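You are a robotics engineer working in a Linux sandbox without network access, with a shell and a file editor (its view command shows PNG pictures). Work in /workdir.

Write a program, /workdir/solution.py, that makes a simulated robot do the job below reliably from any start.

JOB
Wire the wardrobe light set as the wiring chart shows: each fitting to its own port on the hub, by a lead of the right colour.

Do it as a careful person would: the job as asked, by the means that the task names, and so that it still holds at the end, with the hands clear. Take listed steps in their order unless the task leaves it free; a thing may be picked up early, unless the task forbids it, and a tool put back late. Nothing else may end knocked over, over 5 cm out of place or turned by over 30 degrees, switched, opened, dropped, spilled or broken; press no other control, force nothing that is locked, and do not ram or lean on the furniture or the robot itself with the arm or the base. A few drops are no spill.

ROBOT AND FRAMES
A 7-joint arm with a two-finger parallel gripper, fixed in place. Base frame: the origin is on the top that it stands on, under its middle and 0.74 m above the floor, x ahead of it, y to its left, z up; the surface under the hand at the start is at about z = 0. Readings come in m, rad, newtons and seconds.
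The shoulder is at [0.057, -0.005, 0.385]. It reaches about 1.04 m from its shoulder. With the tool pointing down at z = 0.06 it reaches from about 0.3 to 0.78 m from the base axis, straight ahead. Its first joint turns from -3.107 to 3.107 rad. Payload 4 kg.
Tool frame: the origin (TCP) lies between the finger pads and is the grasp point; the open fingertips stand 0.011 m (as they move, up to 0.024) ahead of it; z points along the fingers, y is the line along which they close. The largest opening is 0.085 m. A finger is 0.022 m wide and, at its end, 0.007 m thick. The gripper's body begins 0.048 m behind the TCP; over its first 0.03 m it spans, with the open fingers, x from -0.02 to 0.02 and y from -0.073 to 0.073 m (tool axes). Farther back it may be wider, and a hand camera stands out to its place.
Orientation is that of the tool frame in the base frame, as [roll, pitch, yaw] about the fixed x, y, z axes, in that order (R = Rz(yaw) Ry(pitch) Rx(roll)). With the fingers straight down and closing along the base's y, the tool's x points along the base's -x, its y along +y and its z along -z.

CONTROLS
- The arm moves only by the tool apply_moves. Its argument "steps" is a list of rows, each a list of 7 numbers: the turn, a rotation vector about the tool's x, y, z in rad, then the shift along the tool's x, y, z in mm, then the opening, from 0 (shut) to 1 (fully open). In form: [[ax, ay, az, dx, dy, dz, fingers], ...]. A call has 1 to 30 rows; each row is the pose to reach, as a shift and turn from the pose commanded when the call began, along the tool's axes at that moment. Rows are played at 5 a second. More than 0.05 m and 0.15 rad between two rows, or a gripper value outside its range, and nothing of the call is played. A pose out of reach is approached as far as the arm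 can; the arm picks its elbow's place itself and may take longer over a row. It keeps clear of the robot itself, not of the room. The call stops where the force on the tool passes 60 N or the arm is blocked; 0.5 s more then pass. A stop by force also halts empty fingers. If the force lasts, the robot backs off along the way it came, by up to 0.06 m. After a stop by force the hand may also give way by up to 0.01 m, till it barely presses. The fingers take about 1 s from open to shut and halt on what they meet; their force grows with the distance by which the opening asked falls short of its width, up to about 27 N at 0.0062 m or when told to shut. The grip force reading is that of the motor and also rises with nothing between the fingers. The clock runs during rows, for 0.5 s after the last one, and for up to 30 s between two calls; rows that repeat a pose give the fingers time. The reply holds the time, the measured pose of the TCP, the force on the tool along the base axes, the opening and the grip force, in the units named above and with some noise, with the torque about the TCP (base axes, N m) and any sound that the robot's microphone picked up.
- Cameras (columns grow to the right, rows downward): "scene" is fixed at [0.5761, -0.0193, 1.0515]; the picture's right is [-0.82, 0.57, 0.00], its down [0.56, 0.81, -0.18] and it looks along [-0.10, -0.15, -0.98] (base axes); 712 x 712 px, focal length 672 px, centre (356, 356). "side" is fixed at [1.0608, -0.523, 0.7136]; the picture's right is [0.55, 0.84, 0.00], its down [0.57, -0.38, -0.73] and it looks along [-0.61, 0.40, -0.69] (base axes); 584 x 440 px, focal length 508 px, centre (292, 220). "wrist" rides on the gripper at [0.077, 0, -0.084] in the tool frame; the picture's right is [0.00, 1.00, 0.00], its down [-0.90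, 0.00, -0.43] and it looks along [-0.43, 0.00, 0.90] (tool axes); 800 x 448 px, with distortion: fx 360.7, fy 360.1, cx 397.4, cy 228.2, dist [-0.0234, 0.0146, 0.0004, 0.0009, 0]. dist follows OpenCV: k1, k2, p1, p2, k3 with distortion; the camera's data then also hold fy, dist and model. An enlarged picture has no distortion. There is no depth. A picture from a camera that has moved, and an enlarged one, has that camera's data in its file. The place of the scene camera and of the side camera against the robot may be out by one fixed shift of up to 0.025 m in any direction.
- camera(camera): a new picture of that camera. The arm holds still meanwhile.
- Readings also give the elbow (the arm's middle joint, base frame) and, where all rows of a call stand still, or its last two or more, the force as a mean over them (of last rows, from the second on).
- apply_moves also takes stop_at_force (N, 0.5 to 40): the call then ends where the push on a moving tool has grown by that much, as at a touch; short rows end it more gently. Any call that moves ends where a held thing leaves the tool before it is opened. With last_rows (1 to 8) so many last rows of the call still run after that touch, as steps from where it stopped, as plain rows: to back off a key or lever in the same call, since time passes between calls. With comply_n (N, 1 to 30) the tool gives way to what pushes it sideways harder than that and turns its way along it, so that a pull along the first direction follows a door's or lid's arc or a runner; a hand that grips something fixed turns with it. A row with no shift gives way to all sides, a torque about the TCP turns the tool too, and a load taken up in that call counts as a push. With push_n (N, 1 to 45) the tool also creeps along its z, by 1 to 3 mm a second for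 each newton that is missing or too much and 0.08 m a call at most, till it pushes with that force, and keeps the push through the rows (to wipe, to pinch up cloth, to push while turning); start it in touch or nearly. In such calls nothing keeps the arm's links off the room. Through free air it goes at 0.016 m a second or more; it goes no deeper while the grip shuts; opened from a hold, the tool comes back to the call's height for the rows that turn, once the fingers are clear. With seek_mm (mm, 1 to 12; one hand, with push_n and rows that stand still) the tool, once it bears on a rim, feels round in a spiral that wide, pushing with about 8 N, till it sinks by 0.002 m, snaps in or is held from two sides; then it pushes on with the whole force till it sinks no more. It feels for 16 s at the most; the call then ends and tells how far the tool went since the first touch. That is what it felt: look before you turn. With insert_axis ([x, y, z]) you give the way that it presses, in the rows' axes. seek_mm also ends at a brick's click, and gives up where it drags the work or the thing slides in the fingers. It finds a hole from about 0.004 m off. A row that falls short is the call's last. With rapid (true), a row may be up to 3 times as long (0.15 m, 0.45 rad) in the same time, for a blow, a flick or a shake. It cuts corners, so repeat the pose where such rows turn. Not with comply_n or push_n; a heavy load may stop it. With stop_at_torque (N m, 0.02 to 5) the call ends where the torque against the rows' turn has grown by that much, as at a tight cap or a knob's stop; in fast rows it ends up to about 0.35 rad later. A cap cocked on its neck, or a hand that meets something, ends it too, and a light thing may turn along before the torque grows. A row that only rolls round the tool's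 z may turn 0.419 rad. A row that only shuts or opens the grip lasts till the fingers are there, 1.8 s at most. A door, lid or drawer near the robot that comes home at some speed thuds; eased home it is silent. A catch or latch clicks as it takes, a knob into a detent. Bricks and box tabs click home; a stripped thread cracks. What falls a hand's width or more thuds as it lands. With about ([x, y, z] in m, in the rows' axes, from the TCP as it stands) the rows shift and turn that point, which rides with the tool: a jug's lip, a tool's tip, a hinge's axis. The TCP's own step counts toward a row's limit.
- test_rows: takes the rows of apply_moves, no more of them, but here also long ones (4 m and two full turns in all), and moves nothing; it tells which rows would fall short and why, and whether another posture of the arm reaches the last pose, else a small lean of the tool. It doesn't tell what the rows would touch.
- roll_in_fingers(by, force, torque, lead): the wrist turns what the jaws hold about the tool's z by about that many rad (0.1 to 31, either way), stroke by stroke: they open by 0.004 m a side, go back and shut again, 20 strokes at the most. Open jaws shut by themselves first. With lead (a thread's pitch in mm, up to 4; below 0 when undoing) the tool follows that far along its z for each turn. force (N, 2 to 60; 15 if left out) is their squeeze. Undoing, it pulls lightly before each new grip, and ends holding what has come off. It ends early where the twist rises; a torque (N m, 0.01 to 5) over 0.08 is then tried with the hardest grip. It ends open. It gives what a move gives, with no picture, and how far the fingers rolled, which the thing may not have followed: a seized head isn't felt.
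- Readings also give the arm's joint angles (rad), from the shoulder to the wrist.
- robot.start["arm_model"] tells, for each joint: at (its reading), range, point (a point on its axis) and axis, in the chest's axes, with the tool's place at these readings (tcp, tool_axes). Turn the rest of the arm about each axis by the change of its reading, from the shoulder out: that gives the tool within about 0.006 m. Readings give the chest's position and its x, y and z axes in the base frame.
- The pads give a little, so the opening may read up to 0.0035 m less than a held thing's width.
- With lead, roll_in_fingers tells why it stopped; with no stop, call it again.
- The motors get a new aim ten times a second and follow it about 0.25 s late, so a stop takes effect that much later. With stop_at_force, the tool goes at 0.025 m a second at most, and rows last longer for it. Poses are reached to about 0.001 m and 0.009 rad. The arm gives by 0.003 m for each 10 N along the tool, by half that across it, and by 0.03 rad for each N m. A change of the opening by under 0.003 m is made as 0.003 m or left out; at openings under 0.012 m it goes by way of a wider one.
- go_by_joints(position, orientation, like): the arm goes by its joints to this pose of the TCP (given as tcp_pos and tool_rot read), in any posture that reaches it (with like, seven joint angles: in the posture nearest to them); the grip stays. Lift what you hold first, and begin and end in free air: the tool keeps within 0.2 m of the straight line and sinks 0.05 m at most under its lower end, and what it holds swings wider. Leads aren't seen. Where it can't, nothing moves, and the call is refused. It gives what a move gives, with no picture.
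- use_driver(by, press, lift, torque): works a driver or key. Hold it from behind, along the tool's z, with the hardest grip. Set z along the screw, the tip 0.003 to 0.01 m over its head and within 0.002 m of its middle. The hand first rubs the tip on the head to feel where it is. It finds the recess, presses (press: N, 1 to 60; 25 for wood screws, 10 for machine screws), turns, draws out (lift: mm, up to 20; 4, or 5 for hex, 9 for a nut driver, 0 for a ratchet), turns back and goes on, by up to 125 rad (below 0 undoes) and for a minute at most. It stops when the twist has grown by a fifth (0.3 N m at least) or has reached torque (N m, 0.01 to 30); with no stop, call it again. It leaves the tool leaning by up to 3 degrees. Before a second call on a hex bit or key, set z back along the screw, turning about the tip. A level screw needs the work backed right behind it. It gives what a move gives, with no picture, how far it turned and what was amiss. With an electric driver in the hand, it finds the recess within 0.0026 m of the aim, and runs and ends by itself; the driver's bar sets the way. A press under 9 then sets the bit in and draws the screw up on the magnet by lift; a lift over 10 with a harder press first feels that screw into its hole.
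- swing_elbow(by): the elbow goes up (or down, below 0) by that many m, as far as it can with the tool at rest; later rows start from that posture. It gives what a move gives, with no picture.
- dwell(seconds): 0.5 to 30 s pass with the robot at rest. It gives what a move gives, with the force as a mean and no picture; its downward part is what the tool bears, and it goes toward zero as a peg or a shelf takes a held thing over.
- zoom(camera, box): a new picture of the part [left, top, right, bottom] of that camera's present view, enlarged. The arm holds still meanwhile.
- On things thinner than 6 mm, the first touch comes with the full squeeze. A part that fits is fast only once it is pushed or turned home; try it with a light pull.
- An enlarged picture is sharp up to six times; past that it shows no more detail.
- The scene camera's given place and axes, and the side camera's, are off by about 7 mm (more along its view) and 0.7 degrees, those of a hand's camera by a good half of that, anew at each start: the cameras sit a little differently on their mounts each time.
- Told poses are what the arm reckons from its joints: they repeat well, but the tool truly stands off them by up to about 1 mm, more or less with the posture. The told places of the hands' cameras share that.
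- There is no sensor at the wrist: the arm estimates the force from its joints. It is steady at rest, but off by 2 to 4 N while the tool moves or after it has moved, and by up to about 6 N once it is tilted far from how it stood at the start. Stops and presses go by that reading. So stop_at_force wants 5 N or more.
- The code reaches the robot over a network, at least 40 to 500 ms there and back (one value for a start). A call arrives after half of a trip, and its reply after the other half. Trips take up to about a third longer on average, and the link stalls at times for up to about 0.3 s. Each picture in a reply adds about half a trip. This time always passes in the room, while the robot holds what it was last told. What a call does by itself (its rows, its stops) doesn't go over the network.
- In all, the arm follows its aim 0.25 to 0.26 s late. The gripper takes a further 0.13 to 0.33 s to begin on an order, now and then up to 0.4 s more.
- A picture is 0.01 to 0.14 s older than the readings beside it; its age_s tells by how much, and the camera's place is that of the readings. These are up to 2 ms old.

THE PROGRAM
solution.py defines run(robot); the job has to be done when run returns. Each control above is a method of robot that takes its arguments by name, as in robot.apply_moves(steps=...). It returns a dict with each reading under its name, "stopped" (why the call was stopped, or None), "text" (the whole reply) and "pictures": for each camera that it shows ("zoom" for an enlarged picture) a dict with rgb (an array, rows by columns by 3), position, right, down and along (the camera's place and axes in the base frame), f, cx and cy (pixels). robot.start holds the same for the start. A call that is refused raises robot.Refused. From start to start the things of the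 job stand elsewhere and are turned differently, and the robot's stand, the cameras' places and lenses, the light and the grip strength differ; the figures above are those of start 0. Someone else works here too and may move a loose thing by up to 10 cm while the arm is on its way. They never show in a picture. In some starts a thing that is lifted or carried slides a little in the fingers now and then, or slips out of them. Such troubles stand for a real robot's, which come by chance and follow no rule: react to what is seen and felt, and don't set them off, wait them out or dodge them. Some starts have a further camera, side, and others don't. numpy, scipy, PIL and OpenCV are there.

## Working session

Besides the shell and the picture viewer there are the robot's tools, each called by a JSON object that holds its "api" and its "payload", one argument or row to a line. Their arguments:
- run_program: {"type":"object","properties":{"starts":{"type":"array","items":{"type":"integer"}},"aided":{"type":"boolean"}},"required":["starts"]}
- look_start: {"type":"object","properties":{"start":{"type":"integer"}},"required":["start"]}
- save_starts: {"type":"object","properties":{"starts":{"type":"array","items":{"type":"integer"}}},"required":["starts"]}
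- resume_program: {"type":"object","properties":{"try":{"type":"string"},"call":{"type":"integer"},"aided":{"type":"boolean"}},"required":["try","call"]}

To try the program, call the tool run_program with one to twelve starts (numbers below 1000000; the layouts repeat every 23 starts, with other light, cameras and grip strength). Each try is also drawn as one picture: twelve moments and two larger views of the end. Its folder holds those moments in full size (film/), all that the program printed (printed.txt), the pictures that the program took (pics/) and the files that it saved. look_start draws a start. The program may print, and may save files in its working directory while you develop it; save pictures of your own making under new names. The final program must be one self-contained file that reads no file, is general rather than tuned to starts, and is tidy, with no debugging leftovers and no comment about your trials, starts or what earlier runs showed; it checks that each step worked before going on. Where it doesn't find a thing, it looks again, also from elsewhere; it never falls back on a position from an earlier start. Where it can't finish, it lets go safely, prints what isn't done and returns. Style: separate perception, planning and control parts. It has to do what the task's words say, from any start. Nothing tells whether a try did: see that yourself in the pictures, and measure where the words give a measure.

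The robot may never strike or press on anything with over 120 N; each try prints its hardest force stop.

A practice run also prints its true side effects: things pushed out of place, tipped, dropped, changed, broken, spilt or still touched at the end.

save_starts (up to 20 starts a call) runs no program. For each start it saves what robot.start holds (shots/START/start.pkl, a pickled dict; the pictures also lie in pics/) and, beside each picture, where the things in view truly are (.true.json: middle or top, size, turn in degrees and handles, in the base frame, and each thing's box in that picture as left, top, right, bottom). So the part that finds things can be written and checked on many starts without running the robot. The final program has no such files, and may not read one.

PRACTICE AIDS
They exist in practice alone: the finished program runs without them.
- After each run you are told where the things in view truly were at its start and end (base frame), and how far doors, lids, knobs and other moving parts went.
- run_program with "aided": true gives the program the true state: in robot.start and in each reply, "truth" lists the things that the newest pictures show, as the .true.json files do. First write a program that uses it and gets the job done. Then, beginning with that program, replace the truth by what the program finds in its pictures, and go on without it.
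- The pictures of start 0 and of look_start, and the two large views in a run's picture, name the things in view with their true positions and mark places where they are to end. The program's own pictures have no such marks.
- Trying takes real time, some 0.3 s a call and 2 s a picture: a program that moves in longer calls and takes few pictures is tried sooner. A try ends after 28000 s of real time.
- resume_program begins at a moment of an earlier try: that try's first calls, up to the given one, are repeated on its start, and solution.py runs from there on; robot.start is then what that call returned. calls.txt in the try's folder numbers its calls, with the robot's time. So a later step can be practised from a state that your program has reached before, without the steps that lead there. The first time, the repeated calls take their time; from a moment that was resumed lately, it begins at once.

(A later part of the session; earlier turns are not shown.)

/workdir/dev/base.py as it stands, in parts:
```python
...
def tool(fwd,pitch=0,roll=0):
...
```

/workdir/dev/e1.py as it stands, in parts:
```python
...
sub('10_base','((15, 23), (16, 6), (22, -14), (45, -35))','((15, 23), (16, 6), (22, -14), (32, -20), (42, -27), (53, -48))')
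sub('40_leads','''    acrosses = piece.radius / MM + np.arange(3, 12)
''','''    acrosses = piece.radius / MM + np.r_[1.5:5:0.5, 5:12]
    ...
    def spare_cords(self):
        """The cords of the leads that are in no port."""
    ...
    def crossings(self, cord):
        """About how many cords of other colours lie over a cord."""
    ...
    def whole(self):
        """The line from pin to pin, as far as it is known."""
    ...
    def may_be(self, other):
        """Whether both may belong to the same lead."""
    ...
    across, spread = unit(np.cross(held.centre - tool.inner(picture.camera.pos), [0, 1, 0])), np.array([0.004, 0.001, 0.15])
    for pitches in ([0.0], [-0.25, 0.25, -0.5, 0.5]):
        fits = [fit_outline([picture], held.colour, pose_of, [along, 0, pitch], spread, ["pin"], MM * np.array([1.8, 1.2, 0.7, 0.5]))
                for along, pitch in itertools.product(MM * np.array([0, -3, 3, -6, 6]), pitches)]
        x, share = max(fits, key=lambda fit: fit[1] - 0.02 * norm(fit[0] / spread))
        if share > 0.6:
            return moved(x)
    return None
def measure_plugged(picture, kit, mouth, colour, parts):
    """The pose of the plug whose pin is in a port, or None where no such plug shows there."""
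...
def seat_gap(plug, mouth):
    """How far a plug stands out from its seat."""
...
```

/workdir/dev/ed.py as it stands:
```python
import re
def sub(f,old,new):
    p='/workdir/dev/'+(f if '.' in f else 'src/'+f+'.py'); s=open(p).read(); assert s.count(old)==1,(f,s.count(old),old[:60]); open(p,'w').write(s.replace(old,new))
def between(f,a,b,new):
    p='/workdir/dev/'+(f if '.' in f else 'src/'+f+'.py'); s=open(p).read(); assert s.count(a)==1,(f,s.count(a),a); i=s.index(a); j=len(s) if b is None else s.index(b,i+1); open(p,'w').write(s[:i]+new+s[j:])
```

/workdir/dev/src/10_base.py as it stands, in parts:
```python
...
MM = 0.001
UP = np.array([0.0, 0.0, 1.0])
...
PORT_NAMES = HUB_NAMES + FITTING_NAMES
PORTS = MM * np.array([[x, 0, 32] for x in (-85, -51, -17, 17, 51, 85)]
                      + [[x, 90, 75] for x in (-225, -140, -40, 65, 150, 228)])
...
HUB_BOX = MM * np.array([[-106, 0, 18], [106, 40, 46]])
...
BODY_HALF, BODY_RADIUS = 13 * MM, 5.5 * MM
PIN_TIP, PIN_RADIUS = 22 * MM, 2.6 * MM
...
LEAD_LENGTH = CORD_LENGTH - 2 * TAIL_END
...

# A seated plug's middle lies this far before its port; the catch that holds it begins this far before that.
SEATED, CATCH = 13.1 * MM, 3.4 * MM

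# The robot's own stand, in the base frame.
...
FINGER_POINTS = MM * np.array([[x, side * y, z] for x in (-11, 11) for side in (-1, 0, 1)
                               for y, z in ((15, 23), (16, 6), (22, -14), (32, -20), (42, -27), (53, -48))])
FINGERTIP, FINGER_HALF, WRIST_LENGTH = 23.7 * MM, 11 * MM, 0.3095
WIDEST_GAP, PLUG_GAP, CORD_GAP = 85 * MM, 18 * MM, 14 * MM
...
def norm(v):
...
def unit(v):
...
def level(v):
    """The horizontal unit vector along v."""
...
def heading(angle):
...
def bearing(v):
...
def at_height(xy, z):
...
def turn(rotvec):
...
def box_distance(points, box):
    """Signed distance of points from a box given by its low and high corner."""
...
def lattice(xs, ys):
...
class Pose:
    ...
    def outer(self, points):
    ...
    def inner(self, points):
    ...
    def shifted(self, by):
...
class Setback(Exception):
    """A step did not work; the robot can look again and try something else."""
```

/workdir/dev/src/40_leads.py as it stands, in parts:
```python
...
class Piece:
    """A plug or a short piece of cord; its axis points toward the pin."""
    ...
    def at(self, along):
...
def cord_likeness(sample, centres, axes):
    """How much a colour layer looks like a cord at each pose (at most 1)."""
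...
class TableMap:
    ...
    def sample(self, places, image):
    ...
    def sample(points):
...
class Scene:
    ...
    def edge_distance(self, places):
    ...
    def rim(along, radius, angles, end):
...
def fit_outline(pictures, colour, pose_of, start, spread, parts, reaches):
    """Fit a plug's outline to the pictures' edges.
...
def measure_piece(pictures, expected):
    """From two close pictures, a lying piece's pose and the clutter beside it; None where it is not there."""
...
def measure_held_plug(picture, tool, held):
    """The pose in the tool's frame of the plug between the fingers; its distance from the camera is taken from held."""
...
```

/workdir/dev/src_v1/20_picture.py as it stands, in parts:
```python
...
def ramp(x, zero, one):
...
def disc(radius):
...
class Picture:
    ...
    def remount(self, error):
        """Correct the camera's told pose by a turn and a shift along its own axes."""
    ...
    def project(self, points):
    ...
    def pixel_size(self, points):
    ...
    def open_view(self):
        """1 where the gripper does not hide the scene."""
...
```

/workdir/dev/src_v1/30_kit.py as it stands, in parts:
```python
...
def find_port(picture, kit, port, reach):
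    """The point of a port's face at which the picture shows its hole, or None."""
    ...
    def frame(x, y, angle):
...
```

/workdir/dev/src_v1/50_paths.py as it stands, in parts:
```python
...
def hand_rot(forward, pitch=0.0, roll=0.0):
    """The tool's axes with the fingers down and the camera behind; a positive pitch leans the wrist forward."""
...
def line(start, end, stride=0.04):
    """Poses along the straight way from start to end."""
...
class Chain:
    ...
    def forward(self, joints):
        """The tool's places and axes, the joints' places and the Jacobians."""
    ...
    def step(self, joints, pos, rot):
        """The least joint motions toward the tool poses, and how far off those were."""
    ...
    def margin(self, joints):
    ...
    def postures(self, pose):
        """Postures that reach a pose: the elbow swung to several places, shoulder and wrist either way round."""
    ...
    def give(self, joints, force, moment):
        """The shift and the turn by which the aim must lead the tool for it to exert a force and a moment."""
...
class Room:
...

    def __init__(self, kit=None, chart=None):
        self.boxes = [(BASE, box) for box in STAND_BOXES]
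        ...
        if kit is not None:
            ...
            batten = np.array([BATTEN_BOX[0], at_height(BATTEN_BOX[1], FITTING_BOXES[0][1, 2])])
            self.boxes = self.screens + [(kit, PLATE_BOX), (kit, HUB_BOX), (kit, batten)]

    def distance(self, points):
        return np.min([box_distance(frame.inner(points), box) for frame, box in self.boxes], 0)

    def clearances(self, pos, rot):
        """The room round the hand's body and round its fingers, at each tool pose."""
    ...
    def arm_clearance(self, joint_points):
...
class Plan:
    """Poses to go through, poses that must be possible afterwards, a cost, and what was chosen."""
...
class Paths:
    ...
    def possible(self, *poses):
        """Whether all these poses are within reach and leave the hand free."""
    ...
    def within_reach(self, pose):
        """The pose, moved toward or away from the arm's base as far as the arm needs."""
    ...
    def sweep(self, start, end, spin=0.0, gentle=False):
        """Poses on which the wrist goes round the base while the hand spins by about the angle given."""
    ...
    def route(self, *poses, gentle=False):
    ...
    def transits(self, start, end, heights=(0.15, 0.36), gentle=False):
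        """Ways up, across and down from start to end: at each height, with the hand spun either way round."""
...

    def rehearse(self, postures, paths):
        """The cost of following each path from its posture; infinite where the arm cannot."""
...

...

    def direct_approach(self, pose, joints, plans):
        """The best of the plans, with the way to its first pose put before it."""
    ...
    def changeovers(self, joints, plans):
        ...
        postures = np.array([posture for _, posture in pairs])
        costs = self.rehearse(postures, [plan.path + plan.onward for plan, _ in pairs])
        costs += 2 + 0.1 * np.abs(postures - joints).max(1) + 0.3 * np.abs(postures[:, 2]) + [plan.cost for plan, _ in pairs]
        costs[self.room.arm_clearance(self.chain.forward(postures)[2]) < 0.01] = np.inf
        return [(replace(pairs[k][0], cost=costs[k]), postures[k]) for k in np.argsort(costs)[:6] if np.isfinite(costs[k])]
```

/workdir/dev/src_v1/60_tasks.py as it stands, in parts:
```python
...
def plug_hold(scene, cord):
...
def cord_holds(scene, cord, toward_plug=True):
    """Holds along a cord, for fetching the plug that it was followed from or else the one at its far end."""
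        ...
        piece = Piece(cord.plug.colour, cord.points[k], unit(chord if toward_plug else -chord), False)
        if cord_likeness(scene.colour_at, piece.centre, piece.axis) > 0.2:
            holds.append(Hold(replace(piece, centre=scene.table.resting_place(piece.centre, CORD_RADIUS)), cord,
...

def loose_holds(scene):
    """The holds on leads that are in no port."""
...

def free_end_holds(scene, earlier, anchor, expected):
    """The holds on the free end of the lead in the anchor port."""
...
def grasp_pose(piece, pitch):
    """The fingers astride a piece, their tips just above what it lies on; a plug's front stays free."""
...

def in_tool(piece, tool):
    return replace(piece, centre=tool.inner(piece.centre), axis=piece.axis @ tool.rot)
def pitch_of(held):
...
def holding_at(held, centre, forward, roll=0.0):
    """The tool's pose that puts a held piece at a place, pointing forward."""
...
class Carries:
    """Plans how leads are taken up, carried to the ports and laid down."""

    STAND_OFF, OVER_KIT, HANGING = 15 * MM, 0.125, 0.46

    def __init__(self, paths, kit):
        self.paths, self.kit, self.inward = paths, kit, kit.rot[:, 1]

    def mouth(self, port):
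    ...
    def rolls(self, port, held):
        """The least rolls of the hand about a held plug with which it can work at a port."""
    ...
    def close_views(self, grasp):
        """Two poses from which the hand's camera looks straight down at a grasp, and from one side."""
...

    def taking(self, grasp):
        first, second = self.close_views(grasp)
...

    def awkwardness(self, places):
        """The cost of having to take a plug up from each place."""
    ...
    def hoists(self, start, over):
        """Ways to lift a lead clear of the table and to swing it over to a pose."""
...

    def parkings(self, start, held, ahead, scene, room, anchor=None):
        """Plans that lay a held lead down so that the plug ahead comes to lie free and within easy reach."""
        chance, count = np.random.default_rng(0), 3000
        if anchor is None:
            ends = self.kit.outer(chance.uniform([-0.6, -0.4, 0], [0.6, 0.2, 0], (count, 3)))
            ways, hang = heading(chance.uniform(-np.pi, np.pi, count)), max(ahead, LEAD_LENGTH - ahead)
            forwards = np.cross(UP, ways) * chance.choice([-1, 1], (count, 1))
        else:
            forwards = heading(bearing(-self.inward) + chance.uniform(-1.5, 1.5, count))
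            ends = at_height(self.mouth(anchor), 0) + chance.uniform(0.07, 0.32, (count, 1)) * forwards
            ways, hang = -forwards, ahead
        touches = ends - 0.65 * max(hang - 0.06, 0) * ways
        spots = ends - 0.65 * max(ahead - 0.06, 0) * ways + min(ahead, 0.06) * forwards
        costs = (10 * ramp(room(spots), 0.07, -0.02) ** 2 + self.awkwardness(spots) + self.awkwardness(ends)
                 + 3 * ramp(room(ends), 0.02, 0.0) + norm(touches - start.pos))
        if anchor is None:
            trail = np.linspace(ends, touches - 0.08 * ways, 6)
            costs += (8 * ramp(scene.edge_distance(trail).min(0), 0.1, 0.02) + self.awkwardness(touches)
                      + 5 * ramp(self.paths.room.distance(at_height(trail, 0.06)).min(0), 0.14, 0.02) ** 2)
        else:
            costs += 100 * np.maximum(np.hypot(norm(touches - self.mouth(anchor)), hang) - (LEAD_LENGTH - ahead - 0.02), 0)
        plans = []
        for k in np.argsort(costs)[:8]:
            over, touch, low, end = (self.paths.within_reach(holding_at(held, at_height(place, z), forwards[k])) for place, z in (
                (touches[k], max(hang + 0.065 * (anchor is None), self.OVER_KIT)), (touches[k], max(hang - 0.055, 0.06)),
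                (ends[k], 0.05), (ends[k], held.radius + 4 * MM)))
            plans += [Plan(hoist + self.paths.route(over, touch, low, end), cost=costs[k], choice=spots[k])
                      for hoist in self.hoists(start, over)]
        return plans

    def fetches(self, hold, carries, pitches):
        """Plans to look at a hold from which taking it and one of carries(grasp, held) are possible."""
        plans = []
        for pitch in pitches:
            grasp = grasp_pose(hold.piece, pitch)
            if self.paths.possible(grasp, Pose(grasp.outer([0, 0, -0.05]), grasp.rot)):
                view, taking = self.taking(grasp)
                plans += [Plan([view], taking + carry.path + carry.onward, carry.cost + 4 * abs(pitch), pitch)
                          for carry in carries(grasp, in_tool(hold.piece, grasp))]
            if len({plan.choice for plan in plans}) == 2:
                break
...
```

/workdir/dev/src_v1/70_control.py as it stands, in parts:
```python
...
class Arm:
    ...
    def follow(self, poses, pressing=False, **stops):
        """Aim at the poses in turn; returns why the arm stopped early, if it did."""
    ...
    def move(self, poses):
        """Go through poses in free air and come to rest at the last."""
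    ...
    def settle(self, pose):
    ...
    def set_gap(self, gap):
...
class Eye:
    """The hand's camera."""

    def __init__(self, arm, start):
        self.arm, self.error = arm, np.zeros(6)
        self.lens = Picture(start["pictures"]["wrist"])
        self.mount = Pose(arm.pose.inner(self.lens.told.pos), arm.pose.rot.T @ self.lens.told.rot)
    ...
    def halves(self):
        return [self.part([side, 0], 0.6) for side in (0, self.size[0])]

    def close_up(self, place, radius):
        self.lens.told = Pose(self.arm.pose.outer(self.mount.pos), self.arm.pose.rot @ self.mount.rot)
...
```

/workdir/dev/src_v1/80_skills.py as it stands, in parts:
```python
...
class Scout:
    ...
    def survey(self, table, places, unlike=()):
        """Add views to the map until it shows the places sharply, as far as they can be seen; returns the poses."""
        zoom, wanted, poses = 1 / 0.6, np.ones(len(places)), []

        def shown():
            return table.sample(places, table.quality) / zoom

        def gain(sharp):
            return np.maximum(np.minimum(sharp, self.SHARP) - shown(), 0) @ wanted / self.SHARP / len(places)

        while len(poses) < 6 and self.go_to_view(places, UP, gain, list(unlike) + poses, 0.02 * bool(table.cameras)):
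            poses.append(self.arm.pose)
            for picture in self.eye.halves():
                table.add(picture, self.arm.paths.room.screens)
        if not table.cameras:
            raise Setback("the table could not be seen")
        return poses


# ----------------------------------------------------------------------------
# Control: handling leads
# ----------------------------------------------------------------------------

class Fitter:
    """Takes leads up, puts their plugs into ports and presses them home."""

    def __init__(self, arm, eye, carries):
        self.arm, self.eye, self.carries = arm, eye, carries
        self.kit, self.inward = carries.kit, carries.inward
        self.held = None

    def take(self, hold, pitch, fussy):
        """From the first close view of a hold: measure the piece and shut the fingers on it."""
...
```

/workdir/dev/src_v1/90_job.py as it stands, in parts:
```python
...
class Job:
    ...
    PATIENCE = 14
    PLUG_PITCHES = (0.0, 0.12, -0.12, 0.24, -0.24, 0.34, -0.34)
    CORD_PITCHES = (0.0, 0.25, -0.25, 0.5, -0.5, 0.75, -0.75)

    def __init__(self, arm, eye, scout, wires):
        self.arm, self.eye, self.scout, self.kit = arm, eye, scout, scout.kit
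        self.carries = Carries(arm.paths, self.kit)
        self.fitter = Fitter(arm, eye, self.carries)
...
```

```bash
cd /workdir/dev; cat > e2.py <<'E'
from ed import *
sub('40_leads','''    for pitches in ([0.0], [-0.25, 0.25, -0.5, 0.5]):
        fits = [fit_outline([picture], held.colour, pose_of, [along, 0, pitch], spread, ["pin"], MM * np.array([1.8, 1.2, 0.7, 0.5]))
                for along, pitch in itertools.product(MM * np.array([0, -3, 3, -6, 6]), pitches)]
        x, share = max(fits, key=lambda fit: fit[1] - 0.02 * norm(fit[0] / spread))
        if share > 0.6:
''','''    fits = []
    for pitches, enough in (([0.0], 0.85), ([-0.25, 0.25, -0.5, 0.5], 0.65)):
        fits += [fit_outline([picture], held.colour, pose_of, [along, 0, pitch], spread, ["pin"], MM * np.array([1.8, 1.2, 0.7, 0.5]))
                 for along, pitch in itertools.product(MM * np.arange(-6, 7, 2), pitches)]
        x, share = max(fits, key=lambda fit: fit[1] - 0.02 * norm(fit[0] / spread))
        if share > enough:
''')
# room
sub('50_paths','def __init__(self, kit=None, chart=None):','def __init__(self, kit=None, chart=None, plugged=()):')
sub('50_paths','''(kit, HUB_BOX), (kit, batten)]
''','''(kit, HUB_BOX), (kit, batten)]
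            self.boxes += [(kit, PORTS[port] + MM * np.array([[-7, -40, -20], [7, 0, 7]])) for port in plugged]
''')
sub('50_paths','''        return np.min([box_distance(frame.inner(points), box) for frame, box in self.boxes], 0)
''','''        local = {frame: frame.inner(points) for frame in {frame for frame, _ in self.boxes}}
        return np.min([box_distance(local[frame], box) for frame, box in self.boxes], 0)
''')
between('50_paths','    def rehearse','    def direct_approach','''    def rehearse(self, postures, plans):
        """The cost of following each plan from its posture; infinite where the arm cannot.

        What lies further ahead is less certain, so there the joints must keep more slack.
        """
        def slack(joints, pos, rot):
            body, fingers = self.room.clearances(pos, rot)
            body = np.minimum(body, self.room.arm_clearance(self.chain.forward(joints)[2]))
            return np.c_[(self.chain.margin(joints) - 0.02) / 0.3, body / 0.03, fingers / MM, (np.abs(joints[:, 5]) - 0.05) / 0.5]

        paths = [plan.path + plan.onward for plan in plans]
        joints, lengths = np.array(postures, float), np.array([len(path) for path in paths])
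        certain = np.array([len(plan.path) + 1 for plan in plans])
        least = np.ones((len(paths), 4))
        floor = np.minimum(slack(joints, *self.chain.forward(joints)[:2]) - 0.05, 0)
        alive = np.ones(len(paths), bool)
        for row in range(lengths.max()):
            live = np.flatnonzero(alive & (row < lengths))
            if not len(live):
                break
            pos, rot = np.array([paths[k][row].pos for k in live]), np.array([paths[k][row].rot for k in live])
            moved = joints[live]
            for share in (0.5, 1, 1):
                change, error = self.chain.step(moved, pos, rot)
                moved = moved + share * change
            now = slack(moved, pos, rot)
            floor[certain == row] = [0.08, 0, 0, 0.3]
            alive[live] = (error < 0.02) & (np.abs(moved - joints[live]).max(1) < 0.6) & (now >= floor[live]).all(1)
            joints[live], least[live] = moved, np.minimum(least[live], now)
        return np.where(alive, lengths / 40 + (1 - least) ** 2 @ [2, 2, 1, 2.5] + [plan.cost for plan in plans], np.inf)

    def best(self, joints, plans):
        """The cheapest plan that the arm can follow from its posture, or None."""
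        if not plans:
            return None
        costs = self.rehearse([joints] * len(plans), plans)
        return replace(plans[costs.argmin()], cost=costs.min()) if np.isfinite(costs.min()) else None

''')
sub('50_paths','''        costs = self.rehearse(postures, [plan.path + plan.onward for plan, _ in pairs])
        costs += 2 + 0.1 * np.abs(postures - joints).max(1) + 0.3 * np.abs(postures[:, 2]) + [plan.cost for plan, _ in pairs]
''','''        costs = self.rehearse(postures, [plan for plan, _ in pairs])
        costs += 2 + 0.1 * np.abs(postures - joints).max(1) + 0.3 * np.abs(postures[:, 2])
''')
# tasks
sub('60_tasks','cord_likeness(scene.colour_at, piece.centre, piece.axis)','cord_likeness(partial(scene.colour_at, colour=piece.colour), piece.centre, piece.axis)')
between('60_tasks','def loose_holds','def free_end_holds','''def zone_distance(kit, wires, places):
    """How far places lie outside the room that these wires' cords take up once they are plugged in."""
    def core(wire):
        left, right = np.sort(PORTS[[wire.hub, wire.fitting], 0])
        half = max((right - left) / 2 - 0.035, 0.015)
        return np.array([[-half, -0.07, -1], [half, 0.09, 1]]) + [(left + right) / 2, 0, 0]

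    return np.min([box_distance(kit.inner(places), core(wire)) for wire in wires], 0) - 0.06


def first_end_options(scene, wires, all_wires):
    """Triples of a cost, a wire and a hold: leads to plug in for one of the wires, or to move out of its way."""
    def lies_in(cord, wires):
        return zone_distance(scene.table.kit, wires, cord.whole()).min() < 0

    cords, options = scene.spare_cords(), []
    for cord in cords:
        crossed = 1.5 * scene.crossings(cord) - lies_in(cord, all_wires)
        uses = [(crossed + 9 * any(lies_in(other, [wire]) and not other.may_be(cord) for other in cords), wire)
                for wire in wires if wire.colour == cord.plug.colour]
        options += [(cost, wire, plug_hold(scene, cord)) for cost, wire in uses]
        if moves := uses + [(crossed, wire) for wire in wires if lies_in(cord, [wire])]:
            cost, wire = min(moves, key=lambda move: move[0])
            options += [(cost + 8 * abs(hold.ahead - LEAD_LENGTH / 2), wire, hold) for hold in cord_holds(scene, cord)]
    return options


''')
sub('60_tasks','''    def __init__(self, paths, kit):
        self.paths, self.kit, self.inward = paths, kit, kit.rot[:, 1]
''','''    PLUG_PITCHES = (0.0, 0.12, -0.12, 0.24, -0.24, 0.34, -0.34)
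    CORD_PITCHES = (0.0, 0.25, -0.25, 0.5, -0.5, 0.75, -0.75)

    def __init__(self, paths, kit, wires):
        self.paths, self.kit, self.wires, self.inward = paths, kit, wires, kit.rot[:, 1]
''')
sub('60_tasks','''15 * MM, 0.125, 0.46

''','''15 * MM, 0.125, 0.46
''')
between('60_tasks','    def taking(self','    def awkwardness','''    def revisits(self, port):
        """Plans that bring the hand over a plug in its port, so that it can press it."""
        plans = []
        for pitch in self.PLUG_PITCHES:
            plug = Piece("", self.mouth(port) - SEATED * self.inward, self.inward)
            held = in_tool(plug, grasp_pose(plug, pitch))
            for roll in self.rolls(port, held):
                seat = self.seat(self.mouth(port), held, roll)
                onward = line(backed_off(seat, 0.03), seat.shifted(-0.025 * self.inward)) + [seat]
                plans.append(Plan([backed_off(seat, 0.06), backed_off(seat, 0.03)], onward, 4 * abs(pitch) + 3 * abs(roll), (roll, pitch)))
        return plans

''')
between('60_tasks','    def parkings',None,'''    def parkings(self, start, held, ahead, scene, room, anchor=None):
        """Plans that lay a held lead down so that the plug ahead comes to lie free and within easy reach."""
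        chance, count = np.random.default_rng(0), 4000
        if anchor is None:
            ends = self.kit.outer(chance.uniform([-0.6, -0.4, 0], [0.6, 0.25, 0], (count, 3)))
            ways, hang = heading(chance.uniform(-np.pi, np.pi, count)), max(ahead, LEAD_LENGTH - ahead)
            forwards = ways if ahead < 0.1 else np.cross(UP, ways) * chance.choice([-1, 1], (count, 1))
        else:
            forwards = heading(bearing(-self.inward) + chance.uniform(-1.5, 1.5, count))
            ends = at_height(self.mouth(anchor), 0) + (LEAD_LENGTH - ahead) * chance.uniform(0.55, 0.9, (count, 1)) * forwards
            ways, hang = -forwards, ahead
        run = 0.8 * min(max(hang - 0.04, 0), 0.3)
        touches = ends - run * ways
        spots = ends + ahead * forwards if ahead < 0.1 else ends - (ahead - 0.04) * ways
        costs = (10 * ramp(room(spots), 0.08, -0.02) ** 2 + self.awkwardness(spots) + 0.5 * self.awkwardness(ends)
                 + 3 * ramp(room(ends), 0.02, 0.0) + norm(touches - start.pos))
        if anchor is None:
            trail = np.linspace(ends, ends - hang * ways, 8)
            costs += (8 * ramp(scene.edge_distance(trail).min(0), 0.08, 0.02) + 0.5 * self.awkwardness(touches)
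                      + 5 * ramp(self.paths.room.distance(at_height(trail, 0.06)).min(0), 0.12, 0.02) ** 2
                      + 12 * ramp(zone_distance(self.kit, self.wires, trail).min(0), 0.08, 0.0) ** 2
                      + 2 * ramp(room(trail), 0.04, 0.0).mean(0) + ramp(np.abs(self.kit.inner(trail)[..., 0]), 0.3, 0.1).mean(0))
        else:
            costs += (100 * np.maximum(np.hypot(norm(touches - self.mouth(anchor)), hang) - (LEAD_LENGTH - ahead - 0.02), 0)
                      + 8 * (LEAD_LENGTH - ahead - norm(ends - self.mouth(anchor))))
        plans = []
        for _ in range(8):
            k = costs.argmin()
            over, touch, low, end = (self.paths.within_reach(holding_at(held, at_height(place, z), forwards[k])) for place, z in (
                (touches[k], max(hang + 0.065 * (anchor is None), self.OVER_KIT)), (touches[k], max(hang - 0.02, 0.06)),
                (ends[k], 0.04), (ends[k], fingertip_depth(held) + 5 * MM)))
            plans += [Plan(hoist + self.paths.route(over, touch, low, end), cost=costs[k], choice=spots[k])
                      for hoist in self.hoists(start, over)]
            costs[norm(ends - ends[k]) + 0.1 * norm(forwards - forwards[k]) < 0.06] = np.inf
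        return plans

    def lowerings(self, start, anchor):
        """Plans that simply lower the hand to the table before the kit, turned as it is."""
        def lowered(place):
            return Pose(at_height(place, 0.008 - (FINGER_POINTS @ start.rot[2]).min()), start.rot)

        home = start.pos if anchor is None else self.mouth(anchor)
        places = self.kit.outer(at_height(lattice(np.linspace(-0.4, 0.4, 9), [-0.02, -0.1, -0.16, -0.24]).reshape(-1, 2), 0))
        return [Plan(transit, cost=5 * ramp(zone_distance(self.kit, self.wires, place), 0.1, -0.05), choice=place)
                for place in places if norm((place - home)[:2]) < 0.3 and self.paths.possible(lowered(place))
                for transit in self.paths.transits(start, lowered(place), heights=[0.15])]

    def grasps(self, piece, carries, count):
        """Plans of a grasp and, onward, one of carries(grasp, held), for so many pitches of the hand."""
        plans = []
        for pitch in self.PLUG_PITCHES if piece.is_plug else self.CORD_PITCHES:
            grasp = grasp_pose(piece, pitch)
            if len({plan.choice for plan in plans}) < count and self.paths.possible(grasp, backed_off(grasp, 0.05)):
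                plans += [Plan([grasp], carry.path + carry.onward, carry.cost + 4 * abs(pitch), pitch)
                          for carry in carries(grasp, in_tool(piece, grasp))]
        return plans

    def viewings(self, piece, carries):
        """Plans to look closely at a piece, after which it can be taken and carried."""
        plans = []
        for grasp, group in itertools.groupby(self.grasps(piece, carries, 2), lambda plan: plan.path[0]):
            first, second = self.close_views(grasp)
            taking = self.paths.route(first, second, backed_off(grasp, 0.05), grasp)
            plans += [Plan([first], taking + plan.onward, plan.cost, second) for plan in group]
        return plans

    def takings(self, start, piece, carries):
        """Plans that lead to just over a grasp, which is their choice, from which the piece can be carried."""
        plans = []
        for grasp, group in itertools.groupby(self.grasps(piece, carries, 3), lambda plan: plan.path[0]):
            path = self.paths.route(start, backed_off(grasp, 0.05), backed_off(grasp, 0.015))
            plans += [Plan(path, [grasp] + plan.onward, plan.cost, grasp) for plan in group]
        return plans

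''')
sub('60_tasks','''def in_tool(''','''def backed_off(tool, by):
    return tool.shifted(-by * tool.rot[:, 2])


def fingertip_depth(held):
    """How far the fingertips reach below a held piece that is level."""
    return ((held.centre - FINGER_POINTS) @ hand_rot(heading(0.0), pitch_of(held))[2]).max()


def in_tool(''')
sub('80_skills','''            raise Setback("the table could not be seen")
        return poses
''','''            raise Setback("the table could not be seen")
        return poses

    def doubtful_ports(self, plugged):
        """Look down on the plugged ports; returns those whose plugs were not seen to be home."""
        doubtful, poses, inward = set(plugged), [], self.kit.rot[:, 1]
        mouths = self.kit.outer(PORTS)
        seats = mouths - SEATED * inward
        while doubtful and len(poses) < 4 and self.go_to_view(seats[list(doubtful)], UP, lambda sharp: np.minimum(sharp, 1).sum(1), poses):
            poses.append(self.arm.pose)
            for port in [port for port in doubtful if self.eye.looks_down_on(seats[port])]:
                plug = measure_plugged(self.eye.close_up(seats[port], 0.03), self.kit, mouths[port], plugged[port], ["body"])
                if plug and seat_gap(plug, mouths[port]) < HOME:
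                    doubtful.remove(port)
        return doubtful
''')
sub('80_skills','''        zoom, wanted, poses = 1 / 0.6, np.ones(len(places)), []

        def shown():
            return table.sample(places, table.quality) / zoom

        def gain(sharp):
            return np.maximum(np.minimum(sharp, self.SHARP) - shown(), 0) @ wanted / self.SHARP / len(places)

''','''        def gain(sharp):
            shown = table.sample(places, table.quality) * Eye.HALF
            return np.maximum(np.minimum(sharp, self.SHARP) - shown, 0).mean(1) / self.SHARP

        poses = []
''')
sub('10_base','''SEATED, CATCH = 13.1 * MM, 3.4 * MM
''','''SEATED, CATCH, HOME = 13.1 * MM, 3.4 * MM, 0.9 * MM
''')
sub('10_base','''the catch that holds it begins this far before that.
''','''the catch that holds it begins this far before that;
# a plug that stands out by less than the last figure is home.
''')
sub('70_control','''    """The hand's camera."""

''','''    """The hand's camera."""

    HALF = 0.6

''')
sub('70_control','self.part([side, 0], 0.6)','self.part([side, 0], self.HALF)')
between('70_control','    def close_up',None,'''    def placed_lens(self):
        self.lens.told = Pose(self.arm.pose.outer(self.mount.pos), self.arm.pose.rot @ self.mount.rot)
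        self.lens.gap = self.arm.gap
        return self.lens.remount(self.error)

    def looks_down_on(self, place):
        lens = self.placed_lens()
        return unit(lens.camera.pos - place)[2] > 0.7 and lens.sample(place, cv2.erode(lens.open_view(), disc(20), borderValue=0)) > 0.99

    def close_up(self, place, radius):
        lens = self.placed_lens()
        return self.part(lens.project(place), np.clip(2 * radius / lens.pixel_size(place) / self.size[1], 0.17, 1))
''')
between('80_skills','    def take(self',None,'''    def measure(self, hold, second_view):
        """From the first close view of a hold: the hold as that view and the second show it."""
        pictures = [self.eye.close_up(hold.piece.centre, 0.045)]
        self.arm.move(self.arm.paths.sweep(self.arm.pose, second_view))
        pictures.append(self.eye.close_up(hold.piece.centre, 0.045))
        found = measure_piece(pictures, hold.piece)
        if found is None:
            raise Setback("the lead is not where it was seen")
        return replace(hold, piece=found[0], clutter=found[1])

    def take(self, piece, taking):
        """Follow a plan to just over a piece, go down and shut the fingers on it."""
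        arm, hover, grasp = self.arm, taking.path[-1], taking.choice
        arm.opening = PLUG_GAP if piece.is_plug else CORD_GAP
        arm.move(taking.path)
        arm.settle(hover)
        arm.follow(line(hover, grasp, 0.005), stop_at_force=10)
        if (grasp.pos - arm.pose.pos) @ grasp.rot[:, 2] > 2.2 * MM:
            raise Setback("the fingers met something on the way down")
        arm.set_gap(0.0)
        if not 2 * piece.radius - 1.5 * MM < arm.gap < 2 * piece.radius + MM:
            raise Setback(f"the fingers shut to {arm.gap / MM:.1f} mm")
        held = in_tool(piece, arm.pose)
        self.held = replace(held, centre=held.centre * [1, 0, 1], axis=unit(held.axis * [1, 0, 1]))
        if norm(self.kit.outer(PORTS) - piece.at(PIN_TIP)).min() < 0.012:
            arm.move(line(arm.pose, arm.pose.shifted(-0.014 * self.inward), 0.004))

    def release(self):
        """Open the fingers a little and draw them off along their length."""
        self.arm.set_gap(PLUG_GAP)
        self.held = None
        self.arm.follow(line(self.arm.pose, backed_off(self.arm.pose, 0.03), 0.015))

    def line_up(self, port, roll):
        """Before a port: measure the held plug and the hole, and bring them into line; returns the hole's place."""
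        for _ in range(4):
            picture = self.eye.close_up(self.arm.pose.outer(self.held.at(0.006)), 0.034)
            held = measure_held_plug(picture, self.arm.pose, self.held)
            if held is None:
                raise Setback("the plug has shifted in the fingers")
            self.held, mouth = held, self.carries.mouth(port)
            hole = find_port(picture, self.kit, port, 3.5 * MM)
            if hole is not None:
                ray = unit(hole - picture.camera.pos)
                mouth = hole + ((mouth - hole) @ ray) * ray
            seat = self.carries.seat(mouth, held, roll)
            before = seat.shifted(-Carries.STAND_OFF * self.inward)
            if self.arm.paths.best(self.arm.joints, [Plan(line(self.arm.pose, seat.shifted(-CATCH * self.inward)))]) is None:
                raise Setback("the plug sits too badly in the fingers")
            if norm(before.pos - self.arm.pose.pos) < 4 * MM:
                return mouth
            self.arm.settle(before)
        raise Setback("the plug could not be lined up")

    def loaded(self, pose, mouth, force):
        """The aim at which the tool, held up at a pose, pushes into a port with a force."""
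        shift, swing = self.arm.paths.chain.give(self.arm.joints, force * self.inward, np.cross(mouth - pose.pos, force * self.inward))
        return Pose(pose.pos + shift, turn(swing) @ pose.rot)

    def wiggle(self, pose, mouth, radius, forces):
        """Push toward a pose while circling twice, so that the pin slips off the hole's rim."""
        shares = np.linspace(0, 1, 17)[1:]
        circle = heading(4 * np.pi * shares)[:, [0, 2, 1]] @ self.kit.rot.T
        offsets = radius * np.minimum(1, 4 * np.minimum(shares, 1 - shares))[:, None] * circle
        aims = [self.loaded(pose.shifted(offset), mouth, force) for offset, force in zip(offsets, np.linspace(*forces, 16))]
        return self.arm.follow(line(self.arm.aim, aims[0], 0.003) + aims[1:], pressing=True)

    def plug_in_port(self, mouth, colour, parts):
        return measure_plugged(self.eye.close_up(mouth - SEATED * self.inward, 0.03), self.kit, mouth, colour, parts)

    def straightened(self, plug, mouth):
        """The tool's pose, turned about a port's mouth so that the plug that it holds there points straight in."""
        swing = turn(np.cross(plug.axis, self.inward))
        pose = Pose(mouth + swing @ (self.arm.pose.pos - mouth), swing @ self.arm.pose.rot)
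        return pose if self.arm.paths.best(self.arm.joints, [Plan(line(self.arm.pose, pose))]) else replace(pose, rot=self.arm.pose.rot)

    def press(self, start, mouth, forces, travel, snaps):
        """Push straight in, ever harder, till another snap is heard or the fingers have gone too far."""
        arm, trim, gone = self.arm, np.zeros(3), 0.0
        for force in forces:
            if arm.heard["snap"] > snaps or gone > travel:
                break
            if arm.follow(line(arm.aim, self.loaded(start.shifted(gone * self.inward + trim), mouth, force), 0.002), pressing=True):
                break
            gone = (arm.pose.pos - start.pos) @ self.inward
            trim += 0.8 * (start.pos + gone * self.inward - arm.pose.pos)
        arm.follow(line(arm.aim, arm.pose, 0.008))

    def learn_from_touch(self, mouth):
        """With the pin against the face beside a hole: correct how far from the camera the held plug sits."""
        tip = self.held.at(PIN_TIP)
        ray = unit(tip - self.eye.mount.pos)
        short = (mouth - self.arm.pose.outer(tip)) @ self.inward + 0.8 * MM
        self.held = replace(self.held, centre=self.held.centre + np.clip(short / (self.arm.pose.rot @ ray @ self.inward), -0.003, 0.003) * ray)

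    def insert(self, port, roll):
        """Put the held plug into a port, press it home and let go; returns whether it is home."""
        arm, colour, snaps = self.arm, self.held.colour, self.arm.heard["snap"]
        for radius in MM * np.array([1.3, 1.8, 2.2, 2.8]):
            mouth = self.line_up(port, roll)
            caught = self.carries.seat(mouth, self.held, roll).shifted(-CATCH * self.inward)
            arm.settle(caught.shifted(-7.5 * MM * self.inward))
            if not self.wiggle(caught, mouth, radius, (1, 8)):
                plug, short = self.plug_in_port(mouth, colour, []), (caught.pos - arm.pose.pos) @ self.inward
                if arm.heard["snap"] > snaps or (seat_gap(plug, mouth) - CATCH if plug else short) < 1.3 * MM and short < 4 * MM:
                    self.press(self.straightened(plug, mouth) if plug else arm.pose, mouth, (12, 16, 20, 24, 28), 7 * MM, snaps)
                    pitch = pitch_of(self.held)
                    self.release()
                    return self.secure(port, mouth, colour, roll, pitch, snaps)
                self.learn_from_touch(mouth)
            arm.move(line(arm.aim, caught.shifted((CATCH - Carries.STAND_OFF) * self.inward), 0.005))
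        raise Setback("the pin did not go into the port")

    def press_by_tail(self, plug, mouth, roll, pitch):
        """Take a plug that stands out of its seat by the tail and push on its shoulder, where the fingers cannot slide."""
        arm, snaps = self.arm, self.arm.heard["snap"]
        plans = []
        for lean in [pitch, *Carries.PLUG_PITCHES]:
            rot = hand_rot(plug.axis, lean, roll)
            against = Pose(plug.at(-BODY_HALF - FINGER_HALF / np.cos(lean)) - (FINGERTIP - 7 * MM) * rot[:, 2], rot)
            behind = against.shifted(-2 * MM * plug.axis)
            plans.append(Plan(line(arm.pose, backed_off(behind, 0.02)), [behind, against], 3 * abs(lean)))
        plan = arm.carry_out(plans)
        arm.settle(plan.path[-1])
        if arm.follow(line(plan.path[-1], plan.onward[0], 0.005), stop_at_force=10):
            raise Setback("the fingers met something beside the plug")
        arm.set_gap(0.0)
        if not self.wiggle(self.straightened(plug, mouth).shifted(2 * MM * self.inward), mouth, 0.8 * MM, (2, 12)):
            self.press(arm.pose, mouth, (16, 20, 24, 28, 32, 36), CATCH + 6 * MM, snaps)
        self.release()

    def secure(self, port, mouth, colour, roll, pitch, snaps):
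        """With the hand over a port: press its plug until it is home, as told by a further snap or by the look of it."""
        for attempt in range(4):
            picture = self.eye.close_up(mouth - SEATED * self.inward, 0.03)
            plug, snapped = measure_plugged(picture, self.kit, mouth, colour, ["body"]), self.arm.heard["snap"] > snaps
            if plug is None and find_port(picture, self.kit, port, 3.5 * MM) is not None:
                raise EmptyPort(f"there is no plug in {PORT_NAMES[port]}")
            if plug is None or seat_gap(plug, mouth) < HOME + snapped * MM:
                return snapped or plug is not None
            if attempt < 3:
                self.press_by_tail(plug, mouth, roll, pitch)
        return False
''')
E
python e2.py
```

```text
(no output)
```

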